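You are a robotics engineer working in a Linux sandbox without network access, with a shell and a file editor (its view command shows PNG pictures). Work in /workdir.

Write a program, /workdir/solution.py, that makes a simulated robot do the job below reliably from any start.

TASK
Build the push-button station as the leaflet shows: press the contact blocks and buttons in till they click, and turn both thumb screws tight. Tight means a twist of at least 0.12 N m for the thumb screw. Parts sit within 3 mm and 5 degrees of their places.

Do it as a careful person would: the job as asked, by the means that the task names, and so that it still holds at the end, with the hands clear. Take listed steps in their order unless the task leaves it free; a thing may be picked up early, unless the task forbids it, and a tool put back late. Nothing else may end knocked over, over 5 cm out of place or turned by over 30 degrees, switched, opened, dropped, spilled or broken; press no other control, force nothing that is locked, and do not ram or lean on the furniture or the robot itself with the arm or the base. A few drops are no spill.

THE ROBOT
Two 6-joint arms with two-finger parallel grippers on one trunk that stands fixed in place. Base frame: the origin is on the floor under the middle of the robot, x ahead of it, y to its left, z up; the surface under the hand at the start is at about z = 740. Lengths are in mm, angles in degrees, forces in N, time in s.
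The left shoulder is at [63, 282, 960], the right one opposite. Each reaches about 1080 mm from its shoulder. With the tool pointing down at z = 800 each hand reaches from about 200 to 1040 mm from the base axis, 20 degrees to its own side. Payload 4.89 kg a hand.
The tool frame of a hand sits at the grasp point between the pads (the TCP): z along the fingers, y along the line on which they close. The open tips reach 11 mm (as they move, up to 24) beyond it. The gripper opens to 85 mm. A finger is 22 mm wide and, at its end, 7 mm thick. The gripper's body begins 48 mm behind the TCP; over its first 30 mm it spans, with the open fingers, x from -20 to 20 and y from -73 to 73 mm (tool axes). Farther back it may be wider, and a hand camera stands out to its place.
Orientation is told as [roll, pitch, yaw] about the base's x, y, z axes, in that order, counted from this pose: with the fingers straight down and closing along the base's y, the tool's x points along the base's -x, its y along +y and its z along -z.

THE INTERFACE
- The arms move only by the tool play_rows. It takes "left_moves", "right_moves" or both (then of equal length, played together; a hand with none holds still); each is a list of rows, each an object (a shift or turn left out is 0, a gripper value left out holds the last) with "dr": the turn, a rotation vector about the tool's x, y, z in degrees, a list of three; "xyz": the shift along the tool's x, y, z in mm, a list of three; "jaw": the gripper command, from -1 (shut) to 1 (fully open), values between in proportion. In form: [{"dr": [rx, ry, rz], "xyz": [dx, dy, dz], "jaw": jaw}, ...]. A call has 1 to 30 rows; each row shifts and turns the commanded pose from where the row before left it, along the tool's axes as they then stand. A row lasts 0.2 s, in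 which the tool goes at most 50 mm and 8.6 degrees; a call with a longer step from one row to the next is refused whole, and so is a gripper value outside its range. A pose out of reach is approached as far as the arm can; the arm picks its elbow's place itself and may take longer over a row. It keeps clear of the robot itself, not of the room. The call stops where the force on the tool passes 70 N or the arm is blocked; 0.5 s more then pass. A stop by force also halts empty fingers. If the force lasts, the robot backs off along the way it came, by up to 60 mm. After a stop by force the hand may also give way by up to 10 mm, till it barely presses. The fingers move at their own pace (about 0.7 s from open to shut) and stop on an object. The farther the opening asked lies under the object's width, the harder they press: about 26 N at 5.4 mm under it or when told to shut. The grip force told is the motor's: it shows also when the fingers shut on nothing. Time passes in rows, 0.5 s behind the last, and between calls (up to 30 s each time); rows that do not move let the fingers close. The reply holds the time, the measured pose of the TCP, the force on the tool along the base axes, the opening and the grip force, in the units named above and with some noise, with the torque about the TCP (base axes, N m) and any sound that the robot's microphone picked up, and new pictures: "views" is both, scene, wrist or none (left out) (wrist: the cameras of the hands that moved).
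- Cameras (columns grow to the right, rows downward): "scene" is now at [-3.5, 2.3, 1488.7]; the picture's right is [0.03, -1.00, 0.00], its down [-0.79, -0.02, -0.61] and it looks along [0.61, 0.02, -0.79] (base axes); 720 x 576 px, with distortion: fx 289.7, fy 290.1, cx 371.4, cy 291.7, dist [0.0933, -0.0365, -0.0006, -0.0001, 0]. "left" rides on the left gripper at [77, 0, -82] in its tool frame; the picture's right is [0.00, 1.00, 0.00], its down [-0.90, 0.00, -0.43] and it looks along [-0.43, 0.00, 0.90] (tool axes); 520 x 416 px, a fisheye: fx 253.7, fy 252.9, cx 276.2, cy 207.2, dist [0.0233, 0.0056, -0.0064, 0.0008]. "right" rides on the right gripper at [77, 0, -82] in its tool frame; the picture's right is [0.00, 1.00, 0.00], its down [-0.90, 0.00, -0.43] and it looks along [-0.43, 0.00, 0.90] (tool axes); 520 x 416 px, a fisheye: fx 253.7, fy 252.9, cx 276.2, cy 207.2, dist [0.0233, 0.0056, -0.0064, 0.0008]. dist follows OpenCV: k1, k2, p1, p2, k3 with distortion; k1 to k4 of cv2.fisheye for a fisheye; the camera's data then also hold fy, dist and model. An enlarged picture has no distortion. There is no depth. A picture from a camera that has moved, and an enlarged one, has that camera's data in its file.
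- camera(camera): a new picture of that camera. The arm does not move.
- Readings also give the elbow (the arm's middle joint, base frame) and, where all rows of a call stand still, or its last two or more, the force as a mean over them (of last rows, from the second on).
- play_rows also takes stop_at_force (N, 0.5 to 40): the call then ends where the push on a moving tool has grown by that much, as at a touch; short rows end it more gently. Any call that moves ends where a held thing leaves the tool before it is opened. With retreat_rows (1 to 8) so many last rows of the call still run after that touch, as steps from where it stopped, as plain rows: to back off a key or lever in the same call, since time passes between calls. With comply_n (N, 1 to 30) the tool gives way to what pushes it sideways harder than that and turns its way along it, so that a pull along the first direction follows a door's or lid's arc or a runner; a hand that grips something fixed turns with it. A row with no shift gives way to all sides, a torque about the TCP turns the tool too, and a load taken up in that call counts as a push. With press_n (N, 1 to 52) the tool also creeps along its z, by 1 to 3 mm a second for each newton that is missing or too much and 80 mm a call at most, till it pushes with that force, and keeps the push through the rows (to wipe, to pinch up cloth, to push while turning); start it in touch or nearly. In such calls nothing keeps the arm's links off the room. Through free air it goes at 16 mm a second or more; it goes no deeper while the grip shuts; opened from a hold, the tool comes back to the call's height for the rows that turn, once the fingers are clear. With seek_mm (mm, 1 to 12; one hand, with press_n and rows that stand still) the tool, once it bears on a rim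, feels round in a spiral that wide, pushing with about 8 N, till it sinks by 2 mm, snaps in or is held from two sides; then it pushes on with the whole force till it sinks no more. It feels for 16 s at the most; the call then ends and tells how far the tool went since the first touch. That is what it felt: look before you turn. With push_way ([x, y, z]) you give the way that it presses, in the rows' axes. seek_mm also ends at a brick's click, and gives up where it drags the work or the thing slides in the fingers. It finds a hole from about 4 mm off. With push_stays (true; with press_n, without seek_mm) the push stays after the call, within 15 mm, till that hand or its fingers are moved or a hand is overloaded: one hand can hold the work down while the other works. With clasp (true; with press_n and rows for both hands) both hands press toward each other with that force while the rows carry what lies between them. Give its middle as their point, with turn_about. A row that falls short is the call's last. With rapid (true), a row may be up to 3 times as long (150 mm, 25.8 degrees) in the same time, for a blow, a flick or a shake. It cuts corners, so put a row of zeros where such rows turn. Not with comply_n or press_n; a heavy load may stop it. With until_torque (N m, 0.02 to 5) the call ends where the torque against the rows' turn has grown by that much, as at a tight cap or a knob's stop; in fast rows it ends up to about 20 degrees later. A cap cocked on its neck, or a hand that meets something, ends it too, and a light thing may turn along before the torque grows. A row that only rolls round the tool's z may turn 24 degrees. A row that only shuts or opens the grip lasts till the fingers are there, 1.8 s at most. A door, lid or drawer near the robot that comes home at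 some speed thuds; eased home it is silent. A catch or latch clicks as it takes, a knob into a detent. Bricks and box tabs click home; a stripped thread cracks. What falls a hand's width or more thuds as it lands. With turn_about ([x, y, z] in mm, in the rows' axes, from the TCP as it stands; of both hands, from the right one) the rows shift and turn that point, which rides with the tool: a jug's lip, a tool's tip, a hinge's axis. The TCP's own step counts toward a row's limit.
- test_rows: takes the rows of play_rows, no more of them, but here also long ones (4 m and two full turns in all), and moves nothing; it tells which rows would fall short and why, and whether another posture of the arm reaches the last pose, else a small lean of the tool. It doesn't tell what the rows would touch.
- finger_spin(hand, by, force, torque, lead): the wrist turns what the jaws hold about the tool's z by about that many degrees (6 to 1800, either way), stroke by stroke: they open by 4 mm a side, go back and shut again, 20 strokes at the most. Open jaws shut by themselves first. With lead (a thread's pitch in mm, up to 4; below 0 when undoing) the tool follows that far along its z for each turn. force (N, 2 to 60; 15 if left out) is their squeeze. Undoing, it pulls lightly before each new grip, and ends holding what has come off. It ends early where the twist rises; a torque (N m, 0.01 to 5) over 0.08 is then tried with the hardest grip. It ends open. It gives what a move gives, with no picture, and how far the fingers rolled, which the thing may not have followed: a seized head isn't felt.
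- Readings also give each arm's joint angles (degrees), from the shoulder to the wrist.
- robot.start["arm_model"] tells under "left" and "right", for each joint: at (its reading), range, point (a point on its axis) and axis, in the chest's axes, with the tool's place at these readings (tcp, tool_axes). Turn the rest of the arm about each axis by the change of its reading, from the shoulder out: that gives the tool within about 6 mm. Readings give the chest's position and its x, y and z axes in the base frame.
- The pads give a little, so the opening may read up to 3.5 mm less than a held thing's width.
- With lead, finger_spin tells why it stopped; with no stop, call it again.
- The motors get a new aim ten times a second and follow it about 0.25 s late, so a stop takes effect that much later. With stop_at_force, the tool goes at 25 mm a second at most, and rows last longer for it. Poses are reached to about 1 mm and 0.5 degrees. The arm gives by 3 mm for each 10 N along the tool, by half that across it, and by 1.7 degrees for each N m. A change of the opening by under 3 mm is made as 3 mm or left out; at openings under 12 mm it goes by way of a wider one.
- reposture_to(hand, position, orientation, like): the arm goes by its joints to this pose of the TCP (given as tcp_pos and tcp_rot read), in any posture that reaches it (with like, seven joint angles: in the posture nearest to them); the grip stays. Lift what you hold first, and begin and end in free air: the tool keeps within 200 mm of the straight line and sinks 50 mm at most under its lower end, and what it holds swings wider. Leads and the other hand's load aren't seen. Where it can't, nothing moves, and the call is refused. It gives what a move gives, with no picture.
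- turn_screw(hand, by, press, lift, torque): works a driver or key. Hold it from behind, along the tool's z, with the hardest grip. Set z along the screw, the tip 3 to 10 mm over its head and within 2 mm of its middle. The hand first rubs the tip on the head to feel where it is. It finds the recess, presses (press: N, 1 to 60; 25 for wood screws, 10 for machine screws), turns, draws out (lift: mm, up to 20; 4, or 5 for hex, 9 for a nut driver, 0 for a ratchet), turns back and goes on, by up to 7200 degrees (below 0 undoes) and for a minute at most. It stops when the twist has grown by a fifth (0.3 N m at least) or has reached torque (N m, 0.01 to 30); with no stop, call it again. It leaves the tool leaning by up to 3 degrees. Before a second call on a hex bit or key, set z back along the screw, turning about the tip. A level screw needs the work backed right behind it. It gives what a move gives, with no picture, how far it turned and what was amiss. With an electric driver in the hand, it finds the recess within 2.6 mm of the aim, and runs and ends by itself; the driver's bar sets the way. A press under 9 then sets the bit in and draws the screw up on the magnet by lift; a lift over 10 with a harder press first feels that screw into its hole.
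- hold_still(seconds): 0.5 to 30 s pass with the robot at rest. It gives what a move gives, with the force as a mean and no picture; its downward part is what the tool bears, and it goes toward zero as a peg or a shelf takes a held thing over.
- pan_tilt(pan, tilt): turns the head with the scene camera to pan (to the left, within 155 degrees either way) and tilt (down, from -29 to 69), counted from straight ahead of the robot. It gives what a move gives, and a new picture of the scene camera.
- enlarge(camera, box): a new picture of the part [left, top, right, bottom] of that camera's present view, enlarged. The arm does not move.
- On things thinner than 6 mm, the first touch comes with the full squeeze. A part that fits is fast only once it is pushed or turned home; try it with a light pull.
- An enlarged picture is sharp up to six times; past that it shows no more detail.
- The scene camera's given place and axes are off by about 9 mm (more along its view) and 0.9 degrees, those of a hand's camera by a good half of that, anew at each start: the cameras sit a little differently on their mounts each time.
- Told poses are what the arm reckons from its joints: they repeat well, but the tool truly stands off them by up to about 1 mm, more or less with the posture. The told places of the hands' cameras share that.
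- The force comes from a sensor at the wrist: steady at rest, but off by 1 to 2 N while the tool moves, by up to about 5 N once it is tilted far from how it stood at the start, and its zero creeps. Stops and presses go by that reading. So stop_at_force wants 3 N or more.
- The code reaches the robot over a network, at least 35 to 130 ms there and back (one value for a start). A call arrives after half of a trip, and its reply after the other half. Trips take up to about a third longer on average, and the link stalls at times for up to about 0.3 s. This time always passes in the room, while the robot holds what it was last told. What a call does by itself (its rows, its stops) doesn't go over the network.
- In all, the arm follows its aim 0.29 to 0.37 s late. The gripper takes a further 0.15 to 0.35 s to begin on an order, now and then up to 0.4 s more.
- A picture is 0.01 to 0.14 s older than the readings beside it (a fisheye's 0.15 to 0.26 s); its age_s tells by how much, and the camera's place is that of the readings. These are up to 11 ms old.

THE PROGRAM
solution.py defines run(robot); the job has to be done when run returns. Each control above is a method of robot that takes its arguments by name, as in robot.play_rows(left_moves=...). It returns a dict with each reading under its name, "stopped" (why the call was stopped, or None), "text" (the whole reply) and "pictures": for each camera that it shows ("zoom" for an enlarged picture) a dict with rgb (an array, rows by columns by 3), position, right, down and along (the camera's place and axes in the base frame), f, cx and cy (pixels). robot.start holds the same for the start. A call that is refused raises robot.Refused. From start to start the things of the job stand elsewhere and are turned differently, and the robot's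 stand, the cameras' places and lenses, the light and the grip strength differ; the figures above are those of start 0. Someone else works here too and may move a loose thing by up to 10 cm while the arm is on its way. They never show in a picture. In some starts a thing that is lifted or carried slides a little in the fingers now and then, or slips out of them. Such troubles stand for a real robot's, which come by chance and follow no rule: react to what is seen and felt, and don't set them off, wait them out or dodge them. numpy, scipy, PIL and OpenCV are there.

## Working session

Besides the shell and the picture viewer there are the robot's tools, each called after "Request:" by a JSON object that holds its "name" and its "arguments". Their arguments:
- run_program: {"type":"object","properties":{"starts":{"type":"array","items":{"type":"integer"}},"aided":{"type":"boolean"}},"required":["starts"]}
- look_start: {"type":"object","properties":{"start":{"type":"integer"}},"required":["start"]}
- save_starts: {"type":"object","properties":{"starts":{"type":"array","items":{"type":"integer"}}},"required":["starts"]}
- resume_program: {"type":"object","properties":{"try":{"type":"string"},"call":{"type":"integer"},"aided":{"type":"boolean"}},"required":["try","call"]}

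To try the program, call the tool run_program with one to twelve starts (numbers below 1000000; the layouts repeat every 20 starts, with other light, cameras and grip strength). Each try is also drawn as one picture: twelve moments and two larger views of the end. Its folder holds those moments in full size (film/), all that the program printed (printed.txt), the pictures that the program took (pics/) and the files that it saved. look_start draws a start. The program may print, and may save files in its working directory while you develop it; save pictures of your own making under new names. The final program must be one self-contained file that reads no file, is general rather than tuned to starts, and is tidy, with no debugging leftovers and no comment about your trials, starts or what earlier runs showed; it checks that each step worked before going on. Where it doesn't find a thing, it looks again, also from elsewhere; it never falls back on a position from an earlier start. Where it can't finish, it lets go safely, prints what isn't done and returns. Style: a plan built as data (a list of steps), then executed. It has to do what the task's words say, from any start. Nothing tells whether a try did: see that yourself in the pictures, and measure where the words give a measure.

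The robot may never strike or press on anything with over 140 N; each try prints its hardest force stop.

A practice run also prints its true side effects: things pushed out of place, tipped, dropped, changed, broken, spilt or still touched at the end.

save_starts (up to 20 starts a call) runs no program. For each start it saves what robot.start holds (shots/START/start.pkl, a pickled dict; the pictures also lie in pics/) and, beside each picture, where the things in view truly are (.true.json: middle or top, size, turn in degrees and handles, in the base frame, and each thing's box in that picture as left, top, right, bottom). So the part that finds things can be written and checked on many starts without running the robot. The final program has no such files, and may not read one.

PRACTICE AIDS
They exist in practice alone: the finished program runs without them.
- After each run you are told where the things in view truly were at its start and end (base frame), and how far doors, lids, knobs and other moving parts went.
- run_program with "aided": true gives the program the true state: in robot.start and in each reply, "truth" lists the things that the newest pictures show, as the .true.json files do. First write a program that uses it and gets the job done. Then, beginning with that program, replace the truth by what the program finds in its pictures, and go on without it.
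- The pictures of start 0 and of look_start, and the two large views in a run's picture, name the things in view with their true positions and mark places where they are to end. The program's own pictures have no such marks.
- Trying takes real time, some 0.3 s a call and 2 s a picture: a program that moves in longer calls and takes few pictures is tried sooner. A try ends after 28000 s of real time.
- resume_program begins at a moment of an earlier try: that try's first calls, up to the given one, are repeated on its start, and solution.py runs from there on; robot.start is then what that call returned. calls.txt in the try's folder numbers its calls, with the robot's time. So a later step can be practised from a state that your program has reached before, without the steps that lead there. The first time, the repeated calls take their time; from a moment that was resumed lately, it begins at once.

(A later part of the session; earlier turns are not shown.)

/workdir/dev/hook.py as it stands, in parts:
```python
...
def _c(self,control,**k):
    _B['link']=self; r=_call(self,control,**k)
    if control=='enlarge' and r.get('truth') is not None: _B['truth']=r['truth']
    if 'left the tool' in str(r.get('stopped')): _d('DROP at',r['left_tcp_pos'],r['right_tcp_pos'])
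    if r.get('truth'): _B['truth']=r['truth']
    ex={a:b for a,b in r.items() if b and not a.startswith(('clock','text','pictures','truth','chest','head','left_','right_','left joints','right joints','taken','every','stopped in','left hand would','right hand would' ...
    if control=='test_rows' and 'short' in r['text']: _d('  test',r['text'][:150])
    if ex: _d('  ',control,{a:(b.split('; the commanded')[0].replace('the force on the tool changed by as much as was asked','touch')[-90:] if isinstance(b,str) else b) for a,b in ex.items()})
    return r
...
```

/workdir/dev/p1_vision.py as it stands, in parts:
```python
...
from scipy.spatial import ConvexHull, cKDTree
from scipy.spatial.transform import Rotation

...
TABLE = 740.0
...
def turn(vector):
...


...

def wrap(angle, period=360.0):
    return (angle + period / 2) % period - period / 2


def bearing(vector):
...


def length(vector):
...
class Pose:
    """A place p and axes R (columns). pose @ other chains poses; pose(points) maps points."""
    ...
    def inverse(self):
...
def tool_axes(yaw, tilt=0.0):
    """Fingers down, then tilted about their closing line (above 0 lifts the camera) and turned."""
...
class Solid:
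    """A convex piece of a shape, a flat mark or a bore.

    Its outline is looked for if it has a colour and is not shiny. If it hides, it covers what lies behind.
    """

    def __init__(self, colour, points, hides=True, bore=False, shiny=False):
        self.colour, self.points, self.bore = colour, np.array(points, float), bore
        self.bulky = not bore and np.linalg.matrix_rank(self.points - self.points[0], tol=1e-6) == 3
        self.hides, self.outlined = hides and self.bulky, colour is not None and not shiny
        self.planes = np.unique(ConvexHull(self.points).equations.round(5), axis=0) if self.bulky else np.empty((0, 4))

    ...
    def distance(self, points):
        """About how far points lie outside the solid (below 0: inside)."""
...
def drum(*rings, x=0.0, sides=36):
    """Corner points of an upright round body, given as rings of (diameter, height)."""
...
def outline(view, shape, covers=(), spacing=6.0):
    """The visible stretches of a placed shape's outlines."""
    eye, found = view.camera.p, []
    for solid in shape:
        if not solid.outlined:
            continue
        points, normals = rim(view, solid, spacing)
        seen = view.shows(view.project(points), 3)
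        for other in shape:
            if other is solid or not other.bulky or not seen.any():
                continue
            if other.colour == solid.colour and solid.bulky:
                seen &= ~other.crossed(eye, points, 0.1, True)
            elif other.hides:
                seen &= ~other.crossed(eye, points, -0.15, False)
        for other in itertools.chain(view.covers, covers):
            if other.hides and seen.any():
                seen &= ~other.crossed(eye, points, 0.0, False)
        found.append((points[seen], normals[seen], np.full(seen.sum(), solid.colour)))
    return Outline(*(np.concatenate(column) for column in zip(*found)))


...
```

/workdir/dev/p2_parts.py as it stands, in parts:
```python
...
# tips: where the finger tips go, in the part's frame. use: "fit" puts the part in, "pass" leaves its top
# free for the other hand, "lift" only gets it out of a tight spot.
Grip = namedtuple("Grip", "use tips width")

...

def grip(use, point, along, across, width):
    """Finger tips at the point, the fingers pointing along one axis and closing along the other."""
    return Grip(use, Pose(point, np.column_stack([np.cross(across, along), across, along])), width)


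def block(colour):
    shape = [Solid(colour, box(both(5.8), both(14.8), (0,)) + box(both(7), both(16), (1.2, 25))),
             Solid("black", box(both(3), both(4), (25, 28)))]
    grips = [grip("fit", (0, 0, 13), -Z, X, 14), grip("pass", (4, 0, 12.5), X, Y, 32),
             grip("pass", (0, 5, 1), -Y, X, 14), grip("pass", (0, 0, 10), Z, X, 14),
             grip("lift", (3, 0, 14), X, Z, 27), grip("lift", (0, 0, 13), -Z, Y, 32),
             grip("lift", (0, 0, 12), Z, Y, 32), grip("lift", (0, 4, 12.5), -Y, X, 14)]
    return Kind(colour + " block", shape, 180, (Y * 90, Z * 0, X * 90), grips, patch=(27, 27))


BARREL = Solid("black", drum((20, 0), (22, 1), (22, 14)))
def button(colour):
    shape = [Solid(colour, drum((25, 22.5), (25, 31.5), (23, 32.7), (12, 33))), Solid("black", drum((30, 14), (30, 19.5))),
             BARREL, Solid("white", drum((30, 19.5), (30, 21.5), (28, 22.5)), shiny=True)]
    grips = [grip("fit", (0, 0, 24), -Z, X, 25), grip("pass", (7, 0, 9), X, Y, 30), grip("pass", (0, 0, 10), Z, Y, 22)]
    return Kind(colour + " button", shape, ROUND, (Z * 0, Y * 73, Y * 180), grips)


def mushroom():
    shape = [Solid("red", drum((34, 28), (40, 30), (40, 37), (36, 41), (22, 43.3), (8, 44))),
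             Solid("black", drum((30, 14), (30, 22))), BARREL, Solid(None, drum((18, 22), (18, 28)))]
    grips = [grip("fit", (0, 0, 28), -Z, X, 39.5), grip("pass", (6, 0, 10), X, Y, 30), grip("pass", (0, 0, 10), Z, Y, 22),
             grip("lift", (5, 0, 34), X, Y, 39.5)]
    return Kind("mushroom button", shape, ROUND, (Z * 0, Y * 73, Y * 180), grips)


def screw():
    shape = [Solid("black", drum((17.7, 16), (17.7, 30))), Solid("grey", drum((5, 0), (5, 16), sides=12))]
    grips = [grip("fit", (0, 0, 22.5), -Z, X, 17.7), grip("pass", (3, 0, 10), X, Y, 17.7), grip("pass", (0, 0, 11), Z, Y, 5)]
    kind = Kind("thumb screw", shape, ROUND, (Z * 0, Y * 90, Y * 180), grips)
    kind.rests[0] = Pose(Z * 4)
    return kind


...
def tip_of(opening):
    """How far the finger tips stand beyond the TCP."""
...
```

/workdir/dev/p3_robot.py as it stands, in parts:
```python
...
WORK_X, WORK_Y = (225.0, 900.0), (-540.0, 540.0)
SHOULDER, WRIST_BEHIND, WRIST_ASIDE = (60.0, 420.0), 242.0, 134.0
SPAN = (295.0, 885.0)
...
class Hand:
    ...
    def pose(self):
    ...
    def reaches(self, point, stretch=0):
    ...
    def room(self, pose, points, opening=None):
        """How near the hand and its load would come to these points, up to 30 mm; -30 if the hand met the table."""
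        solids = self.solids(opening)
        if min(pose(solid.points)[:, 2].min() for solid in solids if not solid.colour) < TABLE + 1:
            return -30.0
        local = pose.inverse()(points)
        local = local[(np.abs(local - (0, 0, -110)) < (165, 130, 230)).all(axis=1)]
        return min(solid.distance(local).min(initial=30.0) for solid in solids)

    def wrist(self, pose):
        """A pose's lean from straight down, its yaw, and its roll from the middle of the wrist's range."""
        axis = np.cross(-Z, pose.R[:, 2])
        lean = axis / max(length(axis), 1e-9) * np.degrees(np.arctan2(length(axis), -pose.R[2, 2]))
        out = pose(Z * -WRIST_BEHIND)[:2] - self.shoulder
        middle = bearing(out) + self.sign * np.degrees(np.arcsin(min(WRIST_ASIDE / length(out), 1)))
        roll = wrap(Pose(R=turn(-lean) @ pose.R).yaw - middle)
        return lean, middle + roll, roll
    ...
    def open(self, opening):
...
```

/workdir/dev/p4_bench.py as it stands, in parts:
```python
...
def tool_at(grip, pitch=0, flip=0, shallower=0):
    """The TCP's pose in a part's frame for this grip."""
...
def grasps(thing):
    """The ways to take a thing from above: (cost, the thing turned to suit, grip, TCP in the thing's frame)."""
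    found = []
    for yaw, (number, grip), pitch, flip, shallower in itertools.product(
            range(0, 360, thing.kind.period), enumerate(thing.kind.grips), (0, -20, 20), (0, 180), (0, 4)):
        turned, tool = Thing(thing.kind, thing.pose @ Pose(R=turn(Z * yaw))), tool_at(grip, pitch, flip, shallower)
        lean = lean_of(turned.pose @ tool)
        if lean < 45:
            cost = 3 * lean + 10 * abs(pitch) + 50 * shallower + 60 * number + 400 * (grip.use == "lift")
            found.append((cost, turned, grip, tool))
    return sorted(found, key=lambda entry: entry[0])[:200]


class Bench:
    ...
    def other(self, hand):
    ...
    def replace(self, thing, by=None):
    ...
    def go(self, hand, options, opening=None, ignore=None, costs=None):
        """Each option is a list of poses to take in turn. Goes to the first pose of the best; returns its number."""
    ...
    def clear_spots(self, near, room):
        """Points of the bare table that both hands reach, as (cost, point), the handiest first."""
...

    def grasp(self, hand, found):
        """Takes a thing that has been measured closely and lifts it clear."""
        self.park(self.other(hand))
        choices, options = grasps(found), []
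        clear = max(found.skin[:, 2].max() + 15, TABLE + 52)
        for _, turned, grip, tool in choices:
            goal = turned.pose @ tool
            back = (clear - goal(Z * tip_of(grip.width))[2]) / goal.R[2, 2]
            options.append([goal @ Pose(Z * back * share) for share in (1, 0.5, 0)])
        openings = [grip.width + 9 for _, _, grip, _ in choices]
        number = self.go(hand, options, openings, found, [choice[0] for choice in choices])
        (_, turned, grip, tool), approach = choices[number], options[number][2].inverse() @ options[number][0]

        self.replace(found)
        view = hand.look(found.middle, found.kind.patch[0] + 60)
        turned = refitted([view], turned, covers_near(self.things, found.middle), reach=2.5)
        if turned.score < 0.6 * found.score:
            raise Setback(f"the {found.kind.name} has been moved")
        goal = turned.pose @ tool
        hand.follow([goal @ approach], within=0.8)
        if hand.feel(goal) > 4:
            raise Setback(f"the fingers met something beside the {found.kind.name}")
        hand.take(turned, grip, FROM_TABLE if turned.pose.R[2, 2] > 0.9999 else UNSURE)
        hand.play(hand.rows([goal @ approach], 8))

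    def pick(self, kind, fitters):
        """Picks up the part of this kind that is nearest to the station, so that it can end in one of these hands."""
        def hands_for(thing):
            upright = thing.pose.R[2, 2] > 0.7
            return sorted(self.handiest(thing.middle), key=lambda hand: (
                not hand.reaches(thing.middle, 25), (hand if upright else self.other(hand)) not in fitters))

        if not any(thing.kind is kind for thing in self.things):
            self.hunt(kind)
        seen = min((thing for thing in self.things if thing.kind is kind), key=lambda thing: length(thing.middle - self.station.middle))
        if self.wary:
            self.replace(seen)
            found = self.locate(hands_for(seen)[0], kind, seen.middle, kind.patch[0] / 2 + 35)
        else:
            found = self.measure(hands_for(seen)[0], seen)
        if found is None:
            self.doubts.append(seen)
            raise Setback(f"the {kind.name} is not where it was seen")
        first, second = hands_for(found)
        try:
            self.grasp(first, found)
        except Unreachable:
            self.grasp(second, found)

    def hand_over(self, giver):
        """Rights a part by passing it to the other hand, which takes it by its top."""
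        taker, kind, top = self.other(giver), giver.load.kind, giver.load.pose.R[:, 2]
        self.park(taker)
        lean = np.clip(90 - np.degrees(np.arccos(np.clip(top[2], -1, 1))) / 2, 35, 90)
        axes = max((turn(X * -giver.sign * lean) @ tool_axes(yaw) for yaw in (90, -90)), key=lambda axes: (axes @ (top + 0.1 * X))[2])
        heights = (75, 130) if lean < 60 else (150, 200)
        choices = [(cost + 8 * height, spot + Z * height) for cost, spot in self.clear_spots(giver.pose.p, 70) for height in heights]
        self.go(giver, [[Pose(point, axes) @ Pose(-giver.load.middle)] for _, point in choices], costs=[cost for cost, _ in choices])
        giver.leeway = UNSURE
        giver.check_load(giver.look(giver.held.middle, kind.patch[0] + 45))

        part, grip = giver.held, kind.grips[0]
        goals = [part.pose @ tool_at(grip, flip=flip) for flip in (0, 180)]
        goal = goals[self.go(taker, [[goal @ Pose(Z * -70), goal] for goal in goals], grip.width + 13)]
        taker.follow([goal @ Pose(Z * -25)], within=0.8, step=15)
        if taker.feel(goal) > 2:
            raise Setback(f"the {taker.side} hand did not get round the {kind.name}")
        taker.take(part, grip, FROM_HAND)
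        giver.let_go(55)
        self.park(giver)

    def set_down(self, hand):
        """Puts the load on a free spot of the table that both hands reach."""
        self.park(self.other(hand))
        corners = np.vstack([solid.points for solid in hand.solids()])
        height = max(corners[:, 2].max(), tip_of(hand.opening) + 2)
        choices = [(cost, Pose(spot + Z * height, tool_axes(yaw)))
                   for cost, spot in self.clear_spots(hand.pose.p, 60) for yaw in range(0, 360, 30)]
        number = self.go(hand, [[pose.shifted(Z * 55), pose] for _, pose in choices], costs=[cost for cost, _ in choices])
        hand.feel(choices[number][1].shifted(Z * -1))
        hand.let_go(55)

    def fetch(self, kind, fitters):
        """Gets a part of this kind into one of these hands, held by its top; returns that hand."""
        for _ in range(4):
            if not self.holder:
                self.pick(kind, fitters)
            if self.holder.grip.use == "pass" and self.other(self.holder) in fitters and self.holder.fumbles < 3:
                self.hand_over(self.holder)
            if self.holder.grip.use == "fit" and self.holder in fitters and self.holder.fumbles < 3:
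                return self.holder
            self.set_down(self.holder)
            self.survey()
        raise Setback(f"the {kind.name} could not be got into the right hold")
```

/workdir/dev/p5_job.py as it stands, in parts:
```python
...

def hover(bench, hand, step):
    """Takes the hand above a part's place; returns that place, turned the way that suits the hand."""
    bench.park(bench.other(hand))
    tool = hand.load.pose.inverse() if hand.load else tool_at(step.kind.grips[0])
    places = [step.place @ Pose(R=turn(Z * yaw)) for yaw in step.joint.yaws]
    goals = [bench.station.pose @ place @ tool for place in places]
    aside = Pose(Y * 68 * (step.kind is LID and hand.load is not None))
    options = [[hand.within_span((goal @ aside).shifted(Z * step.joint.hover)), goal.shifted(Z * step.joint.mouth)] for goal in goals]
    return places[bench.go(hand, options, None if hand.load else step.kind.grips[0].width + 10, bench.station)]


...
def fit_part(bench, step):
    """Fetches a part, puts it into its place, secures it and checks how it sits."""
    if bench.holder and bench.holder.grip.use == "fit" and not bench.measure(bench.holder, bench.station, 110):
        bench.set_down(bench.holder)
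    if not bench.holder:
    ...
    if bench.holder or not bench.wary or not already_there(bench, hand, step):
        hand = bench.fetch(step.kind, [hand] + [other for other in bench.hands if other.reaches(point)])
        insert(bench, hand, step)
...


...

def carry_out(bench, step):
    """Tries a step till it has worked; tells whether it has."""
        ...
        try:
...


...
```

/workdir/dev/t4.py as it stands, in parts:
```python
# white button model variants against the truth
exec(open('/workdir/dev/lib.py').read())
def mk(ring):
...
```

View /workdir/runs/020_start7/film/03_130s.png

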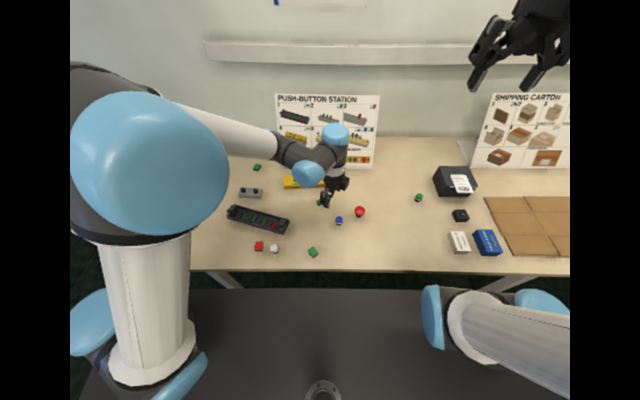

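```bash
cd /workdir; python3 - <<'E'
import re
def sub(f,a,b,n=1):
    s=open(f).read(); assert s.count(a)>=1,(f,a); 
    if n==1: assert s.count(a)==1,(f,a,s.count(a))
    open(f,'w').write(s.replace(a,b))
p1,p2,p3,p4,p5=['dev/'+x for x in('p1_vision.py','p2_parts.py','p3_robot.py','p4_bench.py','p5_job.py')]
sub(p1,'''    Its outline is looked for if it has a colour and is not shiny. If it hides, it covers what lies behind.''','''    Its outline is looked for if it has a colour. If it hides, it covers what lies behind it.''')
sub(p1,'hides=True, bore=False, shiny=False):','hides=True, bore=False):')
sub(p1,'self.hides, self.outlined = hides and self.bulky, colour is not None and not shiny','self.hides = hides and self.bulky')
sub(p1,'if not solid.outlined:','if not solid.colour:')
sub(p2,'''# free for the other hand, "lift" only gets it out of a tight spot.
Grip = namedtuple("Grip", "use tips width")''','''# free for the other hand, "lift" only serves to lay it down elsewhere, with its side "down" to the table.
Grip = namedtuple("Grip", "use tips width down")
SLANT = (X + Z) / np.sqrt(2)''')
sub(p2,'''def grip(use, point, along, across, width):
    """Finger tips at the point, the fingers pointing along one axis and closing along the other."""
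    return Grip(use, Pose(point, np.column_stack([np.cross(across, along), across, along])), width)''',
'''def grip(use, point, along, across, width, down=None):
    """Finger tips at the point, the fingers pointing along one axis and closing along the other."""
    tips = Pose(point, np.column_stack([np.cross(across, along), across, along]))
    return Grip(use, tips, width, along if down is None else down)''')
sub(p2,'''             grip("pass", (0, 5, 1), -Y, X, 14), grip("pass", (0, 0, 10), Z, X, 14),
             grip("lift", (3, 0, 14), X, Z, 27), grip("lift", (0, 0, 13), -Z, Y, 32),
             grip("lift", (0, 0, 12), Z, Y, 32), grip("lift", (0, 4, 12.5), -Y, X, 14)]''',
'''             grip("pass", (0, 5, 0), -Y, X, 14), grip("lift", (-2, 0, 15), SLANT, Y, 32, down=X),
             grip("lift", (3, 0, 14), X, Z, 27), grip("lift", (0, 0, 13), -Z, Y, 32), grip("lift", (0, 4, 12.5), -Y, X, 14),
             grip("lift", (0, 0, 12), Z, Y, 32, down=SLANT), grip("lift", (0, 0, 12), Z, X, 14)]''')
sub(p2,'''             BARREL, Solid("white", drum((30, 19.5), (30, 21.5), (28, 22.5)), shiny=True)]
    grips = [grip("fit", (0, 0, 24), -Z, X, 25), grip("pass", (7, 0, 9), X, Y, 30), grip("pass", (0, 0, 10), Z, Y, 22)]''',
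'''             BARREL, Solid(None, drum((30, 19.5), (30, 21.3))),
             Solid(colour if colour == "white" else None, drum((29, 21.8), (28, 22.5)))]
    grips = [grip("fit", (0, 0, 24), -Z, X, 25), grip("pass", (7, 0, 9), X, Y, 30),
             grip("lift", (3, 0, 19), SLANT, Y, 30, down=X), grip("lift", (0, 0, 11), Z, Y, 22, down=SLANT)]''')
sub(p2,'''grip("pass", (6, 0, 10), X, Y, 30), grip("pass", (0, 0, 10), Z, Y, 22),
             grip("lift", (5, 0, 34), X, Y, 39.5)]''','''grip("pass", (6, 0, 10), X, Y, 30),
             grip("lift", (3, 0, 17), SLANT, Y, 30, down=X), grip("lift", (5, 0, 34), X, Y, 39.5),
             grip("lift", (0, 0, 11), Z, Y, 22, down=SLANT)]''')
sub(p2,'''grip("pass", (3, 0, 10), X, Y, 17.7), grip("pass", (0, 0, 11), Z, Y, 5)]''','''grip("pass", (3, 0, 10), X, Y, 17.7),
             grip("lift", (0, 0, 21), SLANT, Y, 17.7, down=X), grip("lift", (0, 0, 25), Z, Y, 17.7, down=SLANT)]''')
sub(p3,'SHOULDER, WRIST_BEHIND, WRIST_ASIDE = (60.0, 420.0), 242.0, 134.0','SHOULDER, WRIST_BEHIND, WRIST_ASIDE, WRIST_LINK, JOINT_RADIUS = (60.0, 420.0), 242.0, 134.0, 100.0, 65.0')
sub(p3,'''        """How near the hand and its load would come to these points, up to 30 mm; -30 if the hand met the table."""
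        solids = self.solids(opening)
        if min(pose(solid.points)[:, 2].min() for solid in solids if not solid.colour) < TABLE + 1:
            return -30.0
        local = pose.inverse()(points)
        local = local[(np.abs(local - (0, 0, -110)) < (165, 130, 230)).all(axis=1)]
        return min(solid.distance(local).min(initial=30.0) for solid in solids)

    def wrist(self, pose):
        """A pose's lean from straight down, its yaw, and its roll from the middle of the wrist's range."""
        axis = np.cross(-Z, pose.R[:, 2])
        lean = axis / max(length(axis), 1e-9) * np.degrees(np.arctan2(length(axis), -pose.R[2, 2]))
        out = pose(Z * -WRIST_BEHIND)[:2] - self.shoulder
        middle = bearing(out) + self.sign * np.degrees(np.arcsin(min(WRIST_ASIDE / length(out), 1)))
        roll''','''        """How near the wrist, the hand and its load would come to these points, up to 30 mm; -30 if they met the table."""
        solids, across = self.solids(opening), turn(Z * self.heading(pose)) @ Y
        link = np.cross(pose.R[:, 2], across)
        joints = pose(Z * -WRIST_BEHIND) - WRIST_LINK * link / length(link) + np.outer((0, self.sign * WRIST_ASIDE), across)
        lowest = [pose(solid.points)[:, 2].min() for solid in solids if not solid.colour]
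        if min(*lowest, joints[0, 2] - JOINT_RADIUS) < TABLE + 1:
            return -30.0
        local = pose.inverse()(points)
        local = local[(np.abs(local - (0, 0, -110)) < (165, 130, 230)).all(axis=1)]
        return min(cdist(joints, points).min(initial=99) - JOINT_RADIUS, *(solid.distance(local).min(initial=30) for solid in solids))

    def heading(self, pose):
        """Which way the arm points when the hand is at this pose."""
        out = pose(Z * -WRIST_BEHIND)[:2] - self.shoulder
        return bearing(out) + self.sign * np.degrees(np.arcsin(min(WRIST_ASIDE / length(out), 1)))

    def wrist(self, pose):
        """A pose's lean from straight down, its yaw, and its roll from the middle of the wrist's range."""
        lean, middle = turn_between(-Z, pose.R[:, 2]), self.heading(pose)
        roll''')
sub(p1,'''def wrap(angle''','''def turn_between(start, end):
    """The shortest turn, as a vector in degrees, that takes one direction to the other."""
    axis = np.cross(start, end)
    return axis / max(length(axis), 1e-9) * np.degrees(np.arctan2(length(axis), np.dot(start, end)))


def wrap(angle''')
sub(p1,'from scipy.spatial.transform','from scipy.spatial.distance import cdist\nfrom scipy.spatial.transform')
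sub(p4,'if lean < 45:','if lean < 48:')
sub(p4,'''    def grasp(self, hand, found):
        """Takes a thing that has been measured closely and lifts it clear."""''','''    def grasp(self, hand, found, places):
        """Takes a thing that has been measured closely, so that the wrist can turn it to one of the places; lifts it clear."""''')
sub(p4,'''        choices, options = grasps(found), []
''','''        choices, options, costs = grasps(found), [], []
''')
sub(p4,'''        for _, turned, grip, tool in choices:
            goal''','''        for cost, turned, grip, tool in choices:
            goal''')
sub(p4,'''(1, 0.5, 0)])
''','''(1, 0.5, 0)])
            roll = min(abs(hand.wrist(place @ tool)[2]) for place in places) if grip.use == "fit" else 0
            costs.append(cost + 3 * max(roll - 125, 0) + 300 * (roll > 160))
''')
sub(p4,'number = self.go(hand, options, openings, found, [choice[0] for choice in choices])','number = self.go(hand, options, openings, found, costs)')
sub(p4,'def pick(self, kind, fitters):','def pick(self, kind, fitters, places):')
sub(p4,'self.grasp(first, found)','self.grasp(first, found, places)')
sub(p4,'self.grasp(second, found)','self.grasp(second, found, places)')
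sub(p4,'''        lean = np.clip(90 - np.degrees(np.arccos(np.clip(top[2], -1, 1))) / 2, 35, 90)''','''        lean = np.clip(90 - length(turn_between(Z, top)) / 2, 35, 55)''')
sub(p4,'''(axes @ (top + 0.1 * X))[2])
        heights = (75, 130) if lean < 60 else (150, 200)
''','''(axes @ top)[2])
''')
sub(p4,'for height in heights]','for height in (75, 130)]')
sub(p4,'''        corners = np.vstack([solid.points for solid in hand.solids()])
        height = max(corners[:, 2].max(), tip_of(hand.opening) + 2)
        choices = [(cost, Pose(spot + Z * height, tool_axes(yaw)))
                   for cost, spot in self.clear_spots(hand.pose.p, 60) for yaw in range(0, 360, 30)]
''','''        lean = turn(turn_between(hand.load.pose.R @ hand.grip.down, Z))
        height = max((solid.points @ lean[2]).max() + (0 if solid.colour else 2) for solid in hand.solids())
        choices = [(cost, Pose(spot + Z * height, tool_axes(yaw) @ lean))
                   for cost, spot in self.clear_spots(hand.pose.p, 60) for yaw in range(0, 360, 30)]
''')
sub(p4,'''    def fetch(self, kind, fitters):
        """Gets a part of this kind into one of these hands, held by its top; returns that hand."""
        for _ in range(4):
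            if not self.holder:
                self.pick(kind, fitters)''','''    def fetch(self, kind, fitters, places):
        """Gets a part of this kind into one of these hands, held by its top; returns that hand."""
        for _ in range(4):
            if not self.holder:
                self.pick(kind, fitters, places)''')
sub(p5,'''    tool = hand.load.pose.inverse() if hand.load else tool_at(step.kind.grips[0])
    places = [step.place @ Pose(R=turn(Z * yaw)) for yaw in step.joint.yaws]
    goals = [bench.station.pose @ place @ tool for place in places]
''','''    tools = [hand.load.pose.inverse()] if hand.load else [tool_at(step.kind.grips[0], flip=flip) for flip in (0, 180)]
    places = places_for(step)
    goals = [bench.station.pose @ place @ tool for tool in tools for place in places]
''')
sub(p5,'''    return places[bench.go(hand, options, None if hand.load else step.kind.grips[0].width + 10, bench.station)]''',
'''    return places[bench.go(hand, options, None if hand.load else step.kind.grips[0].width + 10, bench.station) % len(places)]''')
sub(p5,'''def hover(bench''','''def places_for(step):
    """A part's place in the station's frame, in each of the turns in which it may go in."""
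    return [step.place @ Pose(R=turn(Z * yaw)) for yaw in step.joint.yaws]


def hover(bench''')
sub(p5,'''        hand = bench.fetch(step.kind, [hand] + [other for other in bench.hands if other.reaches(point)])''',
'''        fitters = [hand] + [other for other in bench.hands if other.reaches(point)]
        hand = bench.fetch(step.kind, fitters, [bench.station.pose @ place for place in places_for(step)])''')
sub('dev/hook.py',"'left hand would','right hand would')","'left hand would','right hand would','hardest press','stops so far')")
E
cat > dev/sub.py <<'E'
def sub(f,a,b,n=1):
    s=open(f).read(); assert s.count(a)>=1,(f,a)
    if n==1: assert s.count(a)==1,(f,a,s.count(a))
    open(f,'w').write(s.replace(a,b))
p1,p2,p3,p4,p5=['/workdir/dev/'+x for x in('p1_vision.py','p2_parts.py','p3_robot.py','p4_bench.py','p5_job.py')]
E
dev/build.sh; for s in 0 7 14; do echo "== $s"; grep -E "carry_out|!!|DROP|press |feel" runs/020_start$s/dbg.txt | awk '/carry_out  white/ || /!! white/{exit} {print}' | sed -e 's/ -> None//' -e 's/carry_out/C/' | cut -c1-70 | grep -v "feel  -> [01]\.[0-9]* " | tr '\n' '|' | cut -c1-3000; echo; done
```

```text
1634 solution.py
== 0
58 v7 C  finding the parts -> True  (14.7s)|114 v12 feel  -> 7.12 [-0.2  0.6  7.1] |124 v12 press right 7 [574.1 -12.6 783.6] |126 v12 press right 19 None [574.2 -12.2 782.6] |131 v13 C  first green contact block -> True  (5.4s)|187 v18 feel  -> 6.31 [-0.   0.2  6.3] |194 v18 press right 7 [569.2  27.7 782.1] |197 v18 press right 19 None [569.1  27.3 780.8] |201 v19 C  second green contact block -> True  (2.6s)|258 v24 feel  -> 7.04 [0.3 0.2 7. ] |265 v24 press right 7 [561.3  66.9 781.9] |268 v24 press right 19 None [561.3  67.  781.5] |270 v24 press right 19 3 [560.9  67.  780.9] |275 v25 C  third green contact block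 -> True  (2.8s)|329 v30 feel  -> 4.41 [1.  0.  4.3] |332 v30 press right 19 None [555.4 108.8 779.7] |336 v31 C  red contact block -> True  (3.0s)|373 v35 press right 8 [564.9  46.7 789.7] |377 v36 C  lid -> True  (3.5s)|409 v40 feel  -> 6.84 [ 0.1 -0.1  6.8] |585 v42 C  first thumb screw -> True  (2.9s)|614 v46 feel  -> 5.93 [-0.2  0.   5.9] |793 v48 C  second thumb screw -> True  (2.7s)|824 v52 feel  -> 13.84 [ 0.4 -0.4 13.8] |832 v52 press left 7 [570.9 -17.7 823.9] |834 v52 press left 19 None [570.7 -17.9 822.6] |839 v53 C  green button -> True  (2.1s)|869 v57 feel  -> 13.72 [ 0.3  0.3 13.7] |875 v57 press right 7 [564.6  23.  824.1] |878 v57 press right 19 None [564.4  23.4 822.4] |883 v58 C  blue button -> True  (2.1s)|

== 7
56 v7 C  finding the parts -> True  (15.0s)|85 v10 DROP at [519.5, 64.8, 834.7] [398.9, -309.8, 1278.8]|85 v10 !! first green contact block: the green block slipped out of th|148 v18    play_rows {'stopped': 'stopped in row 22 (left hand): the a|148 v18 !! first green contact block: the left hand was held up: stopp|150 v18    play_rows {'hardest press of base, trunk or arm so far': '7|152 v18    play_rows {'stopped': 'stopped in row 4 (left hand): the ar|152 v18 !! first green contact block: the left hand was held up: stopp|154 v18    play_rows {'hardest press of base, trunk or arm so far': '8|156 v18    play_rows {'stopped': 'stopped in row 4 (left hand): the ar|156 v18 !! first green contact block: the left hand was held up: stopp|156 v18    play_rows {'stopped': 'stopped in row 1 (left hand): the ar|161 v18    play_rows {'hardest press of base, trunk or arm so far': '8|165 v18    play_rows {'stopped': 'stopped in row 16 (left hand): touch|166 v18    play_rows {'hardest press of base, trunk or arm so far': '8|168 v18    play_rows {'hardest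 press of base, trunk or arm so far': '8|172 v18    play_rows {'hardest press of base, trunk or arm so far': '8|177 v19    play_rows {'hardest press of base, trunk or arm so far': '8|178 v19    play_rows {'hardest press of base, trunk or arm so far': '8|182 v20    play_rows {'hardest press of base, trunk or arm so far': '8|189 v21    play_rows {'hardest press of base, trunk or arm so far': '8|190 v21    play_rows {'hardest press of base, trunk or arm so far': '8|212 v22    play_rows {'hardest press of base, trunk or arm so far': '8|213 v23    play_rows {'hardest press of base, trunk or arm so far': '8|214 v23    play_rows {'hardest press of base, trunk or arm so far': '8|218 v23    play_rows {'hardest press of base, trunk or arm so far': '8|219 v23    play_rows {'hardest press of base, trunk or arm so far': '8|221 v23    play_rows {'hardest press of base, trunk or arm so far': '8|226 v23    play_rows {'hardest press of base, trunk or arm so far': '8|227 v23    play_rows {'hardest press of base, trunk or arm so far': '8|232 v24    play_rows {'hardest press of base, trunk or arm so far': '8|233 v24    play_rows {'hardest press of base, trunk or arm so far': '8|236 v24    play_rows {'hardest press of base, trunk or arm so far': '8|237 v24    play_rows {'hardest press of base, trunk or arm so far': '8|238 v24    play_rows {'hardest press of base, trunk or arm so far': '8|240 v24    play_rows {'hardest press of base, trunk or arm so far': '8|244 v24    play_rows {'hardest press of base, trunk or arm so far': '8|248 v24    play_rows {'hardest press of base, trunk or arm so far': '8|249 v24    play_rows {'hardest press of base, trunk or arm so far': '8|251 v25    play_rows {'hardest press of base, trunk or arm so far': '8|252 v25    play_rows {'hardest press of base, trunk or arm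 so far': '8|253 v25    play_rows {'hardest press of base, trunk or arm so far': '8|254 v25    play_rows {'hardest press of base, trunk or a

== 14
58 v7 C  finding the parts -> True  (15.3s)|117 v12 feel  -> 3.45 [-0.1  0.   3.4] |120 v12 press right 19 None [518.3 113.4 781.2] |125 v13 C  first green contact block -> True  (6.0s)|187 v18 feel  -> 3.74 [-0.5  0.2  3.7] |190 v18 press right 19 None [508.8  72.4 781. ] |194 v19 C  second green contact block -> True  (2.9s)|251 v24 feel  -> 6.66 [-0.3  0.3  6.6] |260 v24 press right 7 [499.   31.1 782.7] |263 v24 press right 19 None [499.   31.5 781.5] |268 v25 C  third green contact block -> True  (2.7s)|324 v30 feel  -> 5.52 [ 0.3 -0.5  5.5] |334 v30 press right 7 [488.4 -15.9 782.5] |337 v30 press right 19 None [488.4 -15.8 781.1] |342 v31 C  red contact block -> True  (3.1s)|376 v35 feel  -> 11.80 [-0.1  0.1 11.8] |383 v35 press left 7 [497.3  48.4 789.3] |386 v35 press left 8 [497.3  48.4 789.3] |392 v36 C  lid -> True  (3.6s)|423 v40 feel  -> 6.86 [-0.2  0.3  6.9] |606 v42 C  first thumb screw -> True  (2.7s)|640 v46 feel  -> 6.25 [0.3 0.4 6.2] |807 v48 C  second thumb screw -> True  (2.5s)|839 v52 feel  -> 3.99 [0.5 0.  4. ] |842 v52 press right 19 None [511.6 110.6 822.4] |847 v53 C  green button -> True  (1.9s)|883 v57 feel  -> 4.18 [ 0.  -0.2  4.2] |886 v57 press right 19 None [502.   69.6 821.9] |891 v58 C  blue button -> True  (1.8s)|
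```

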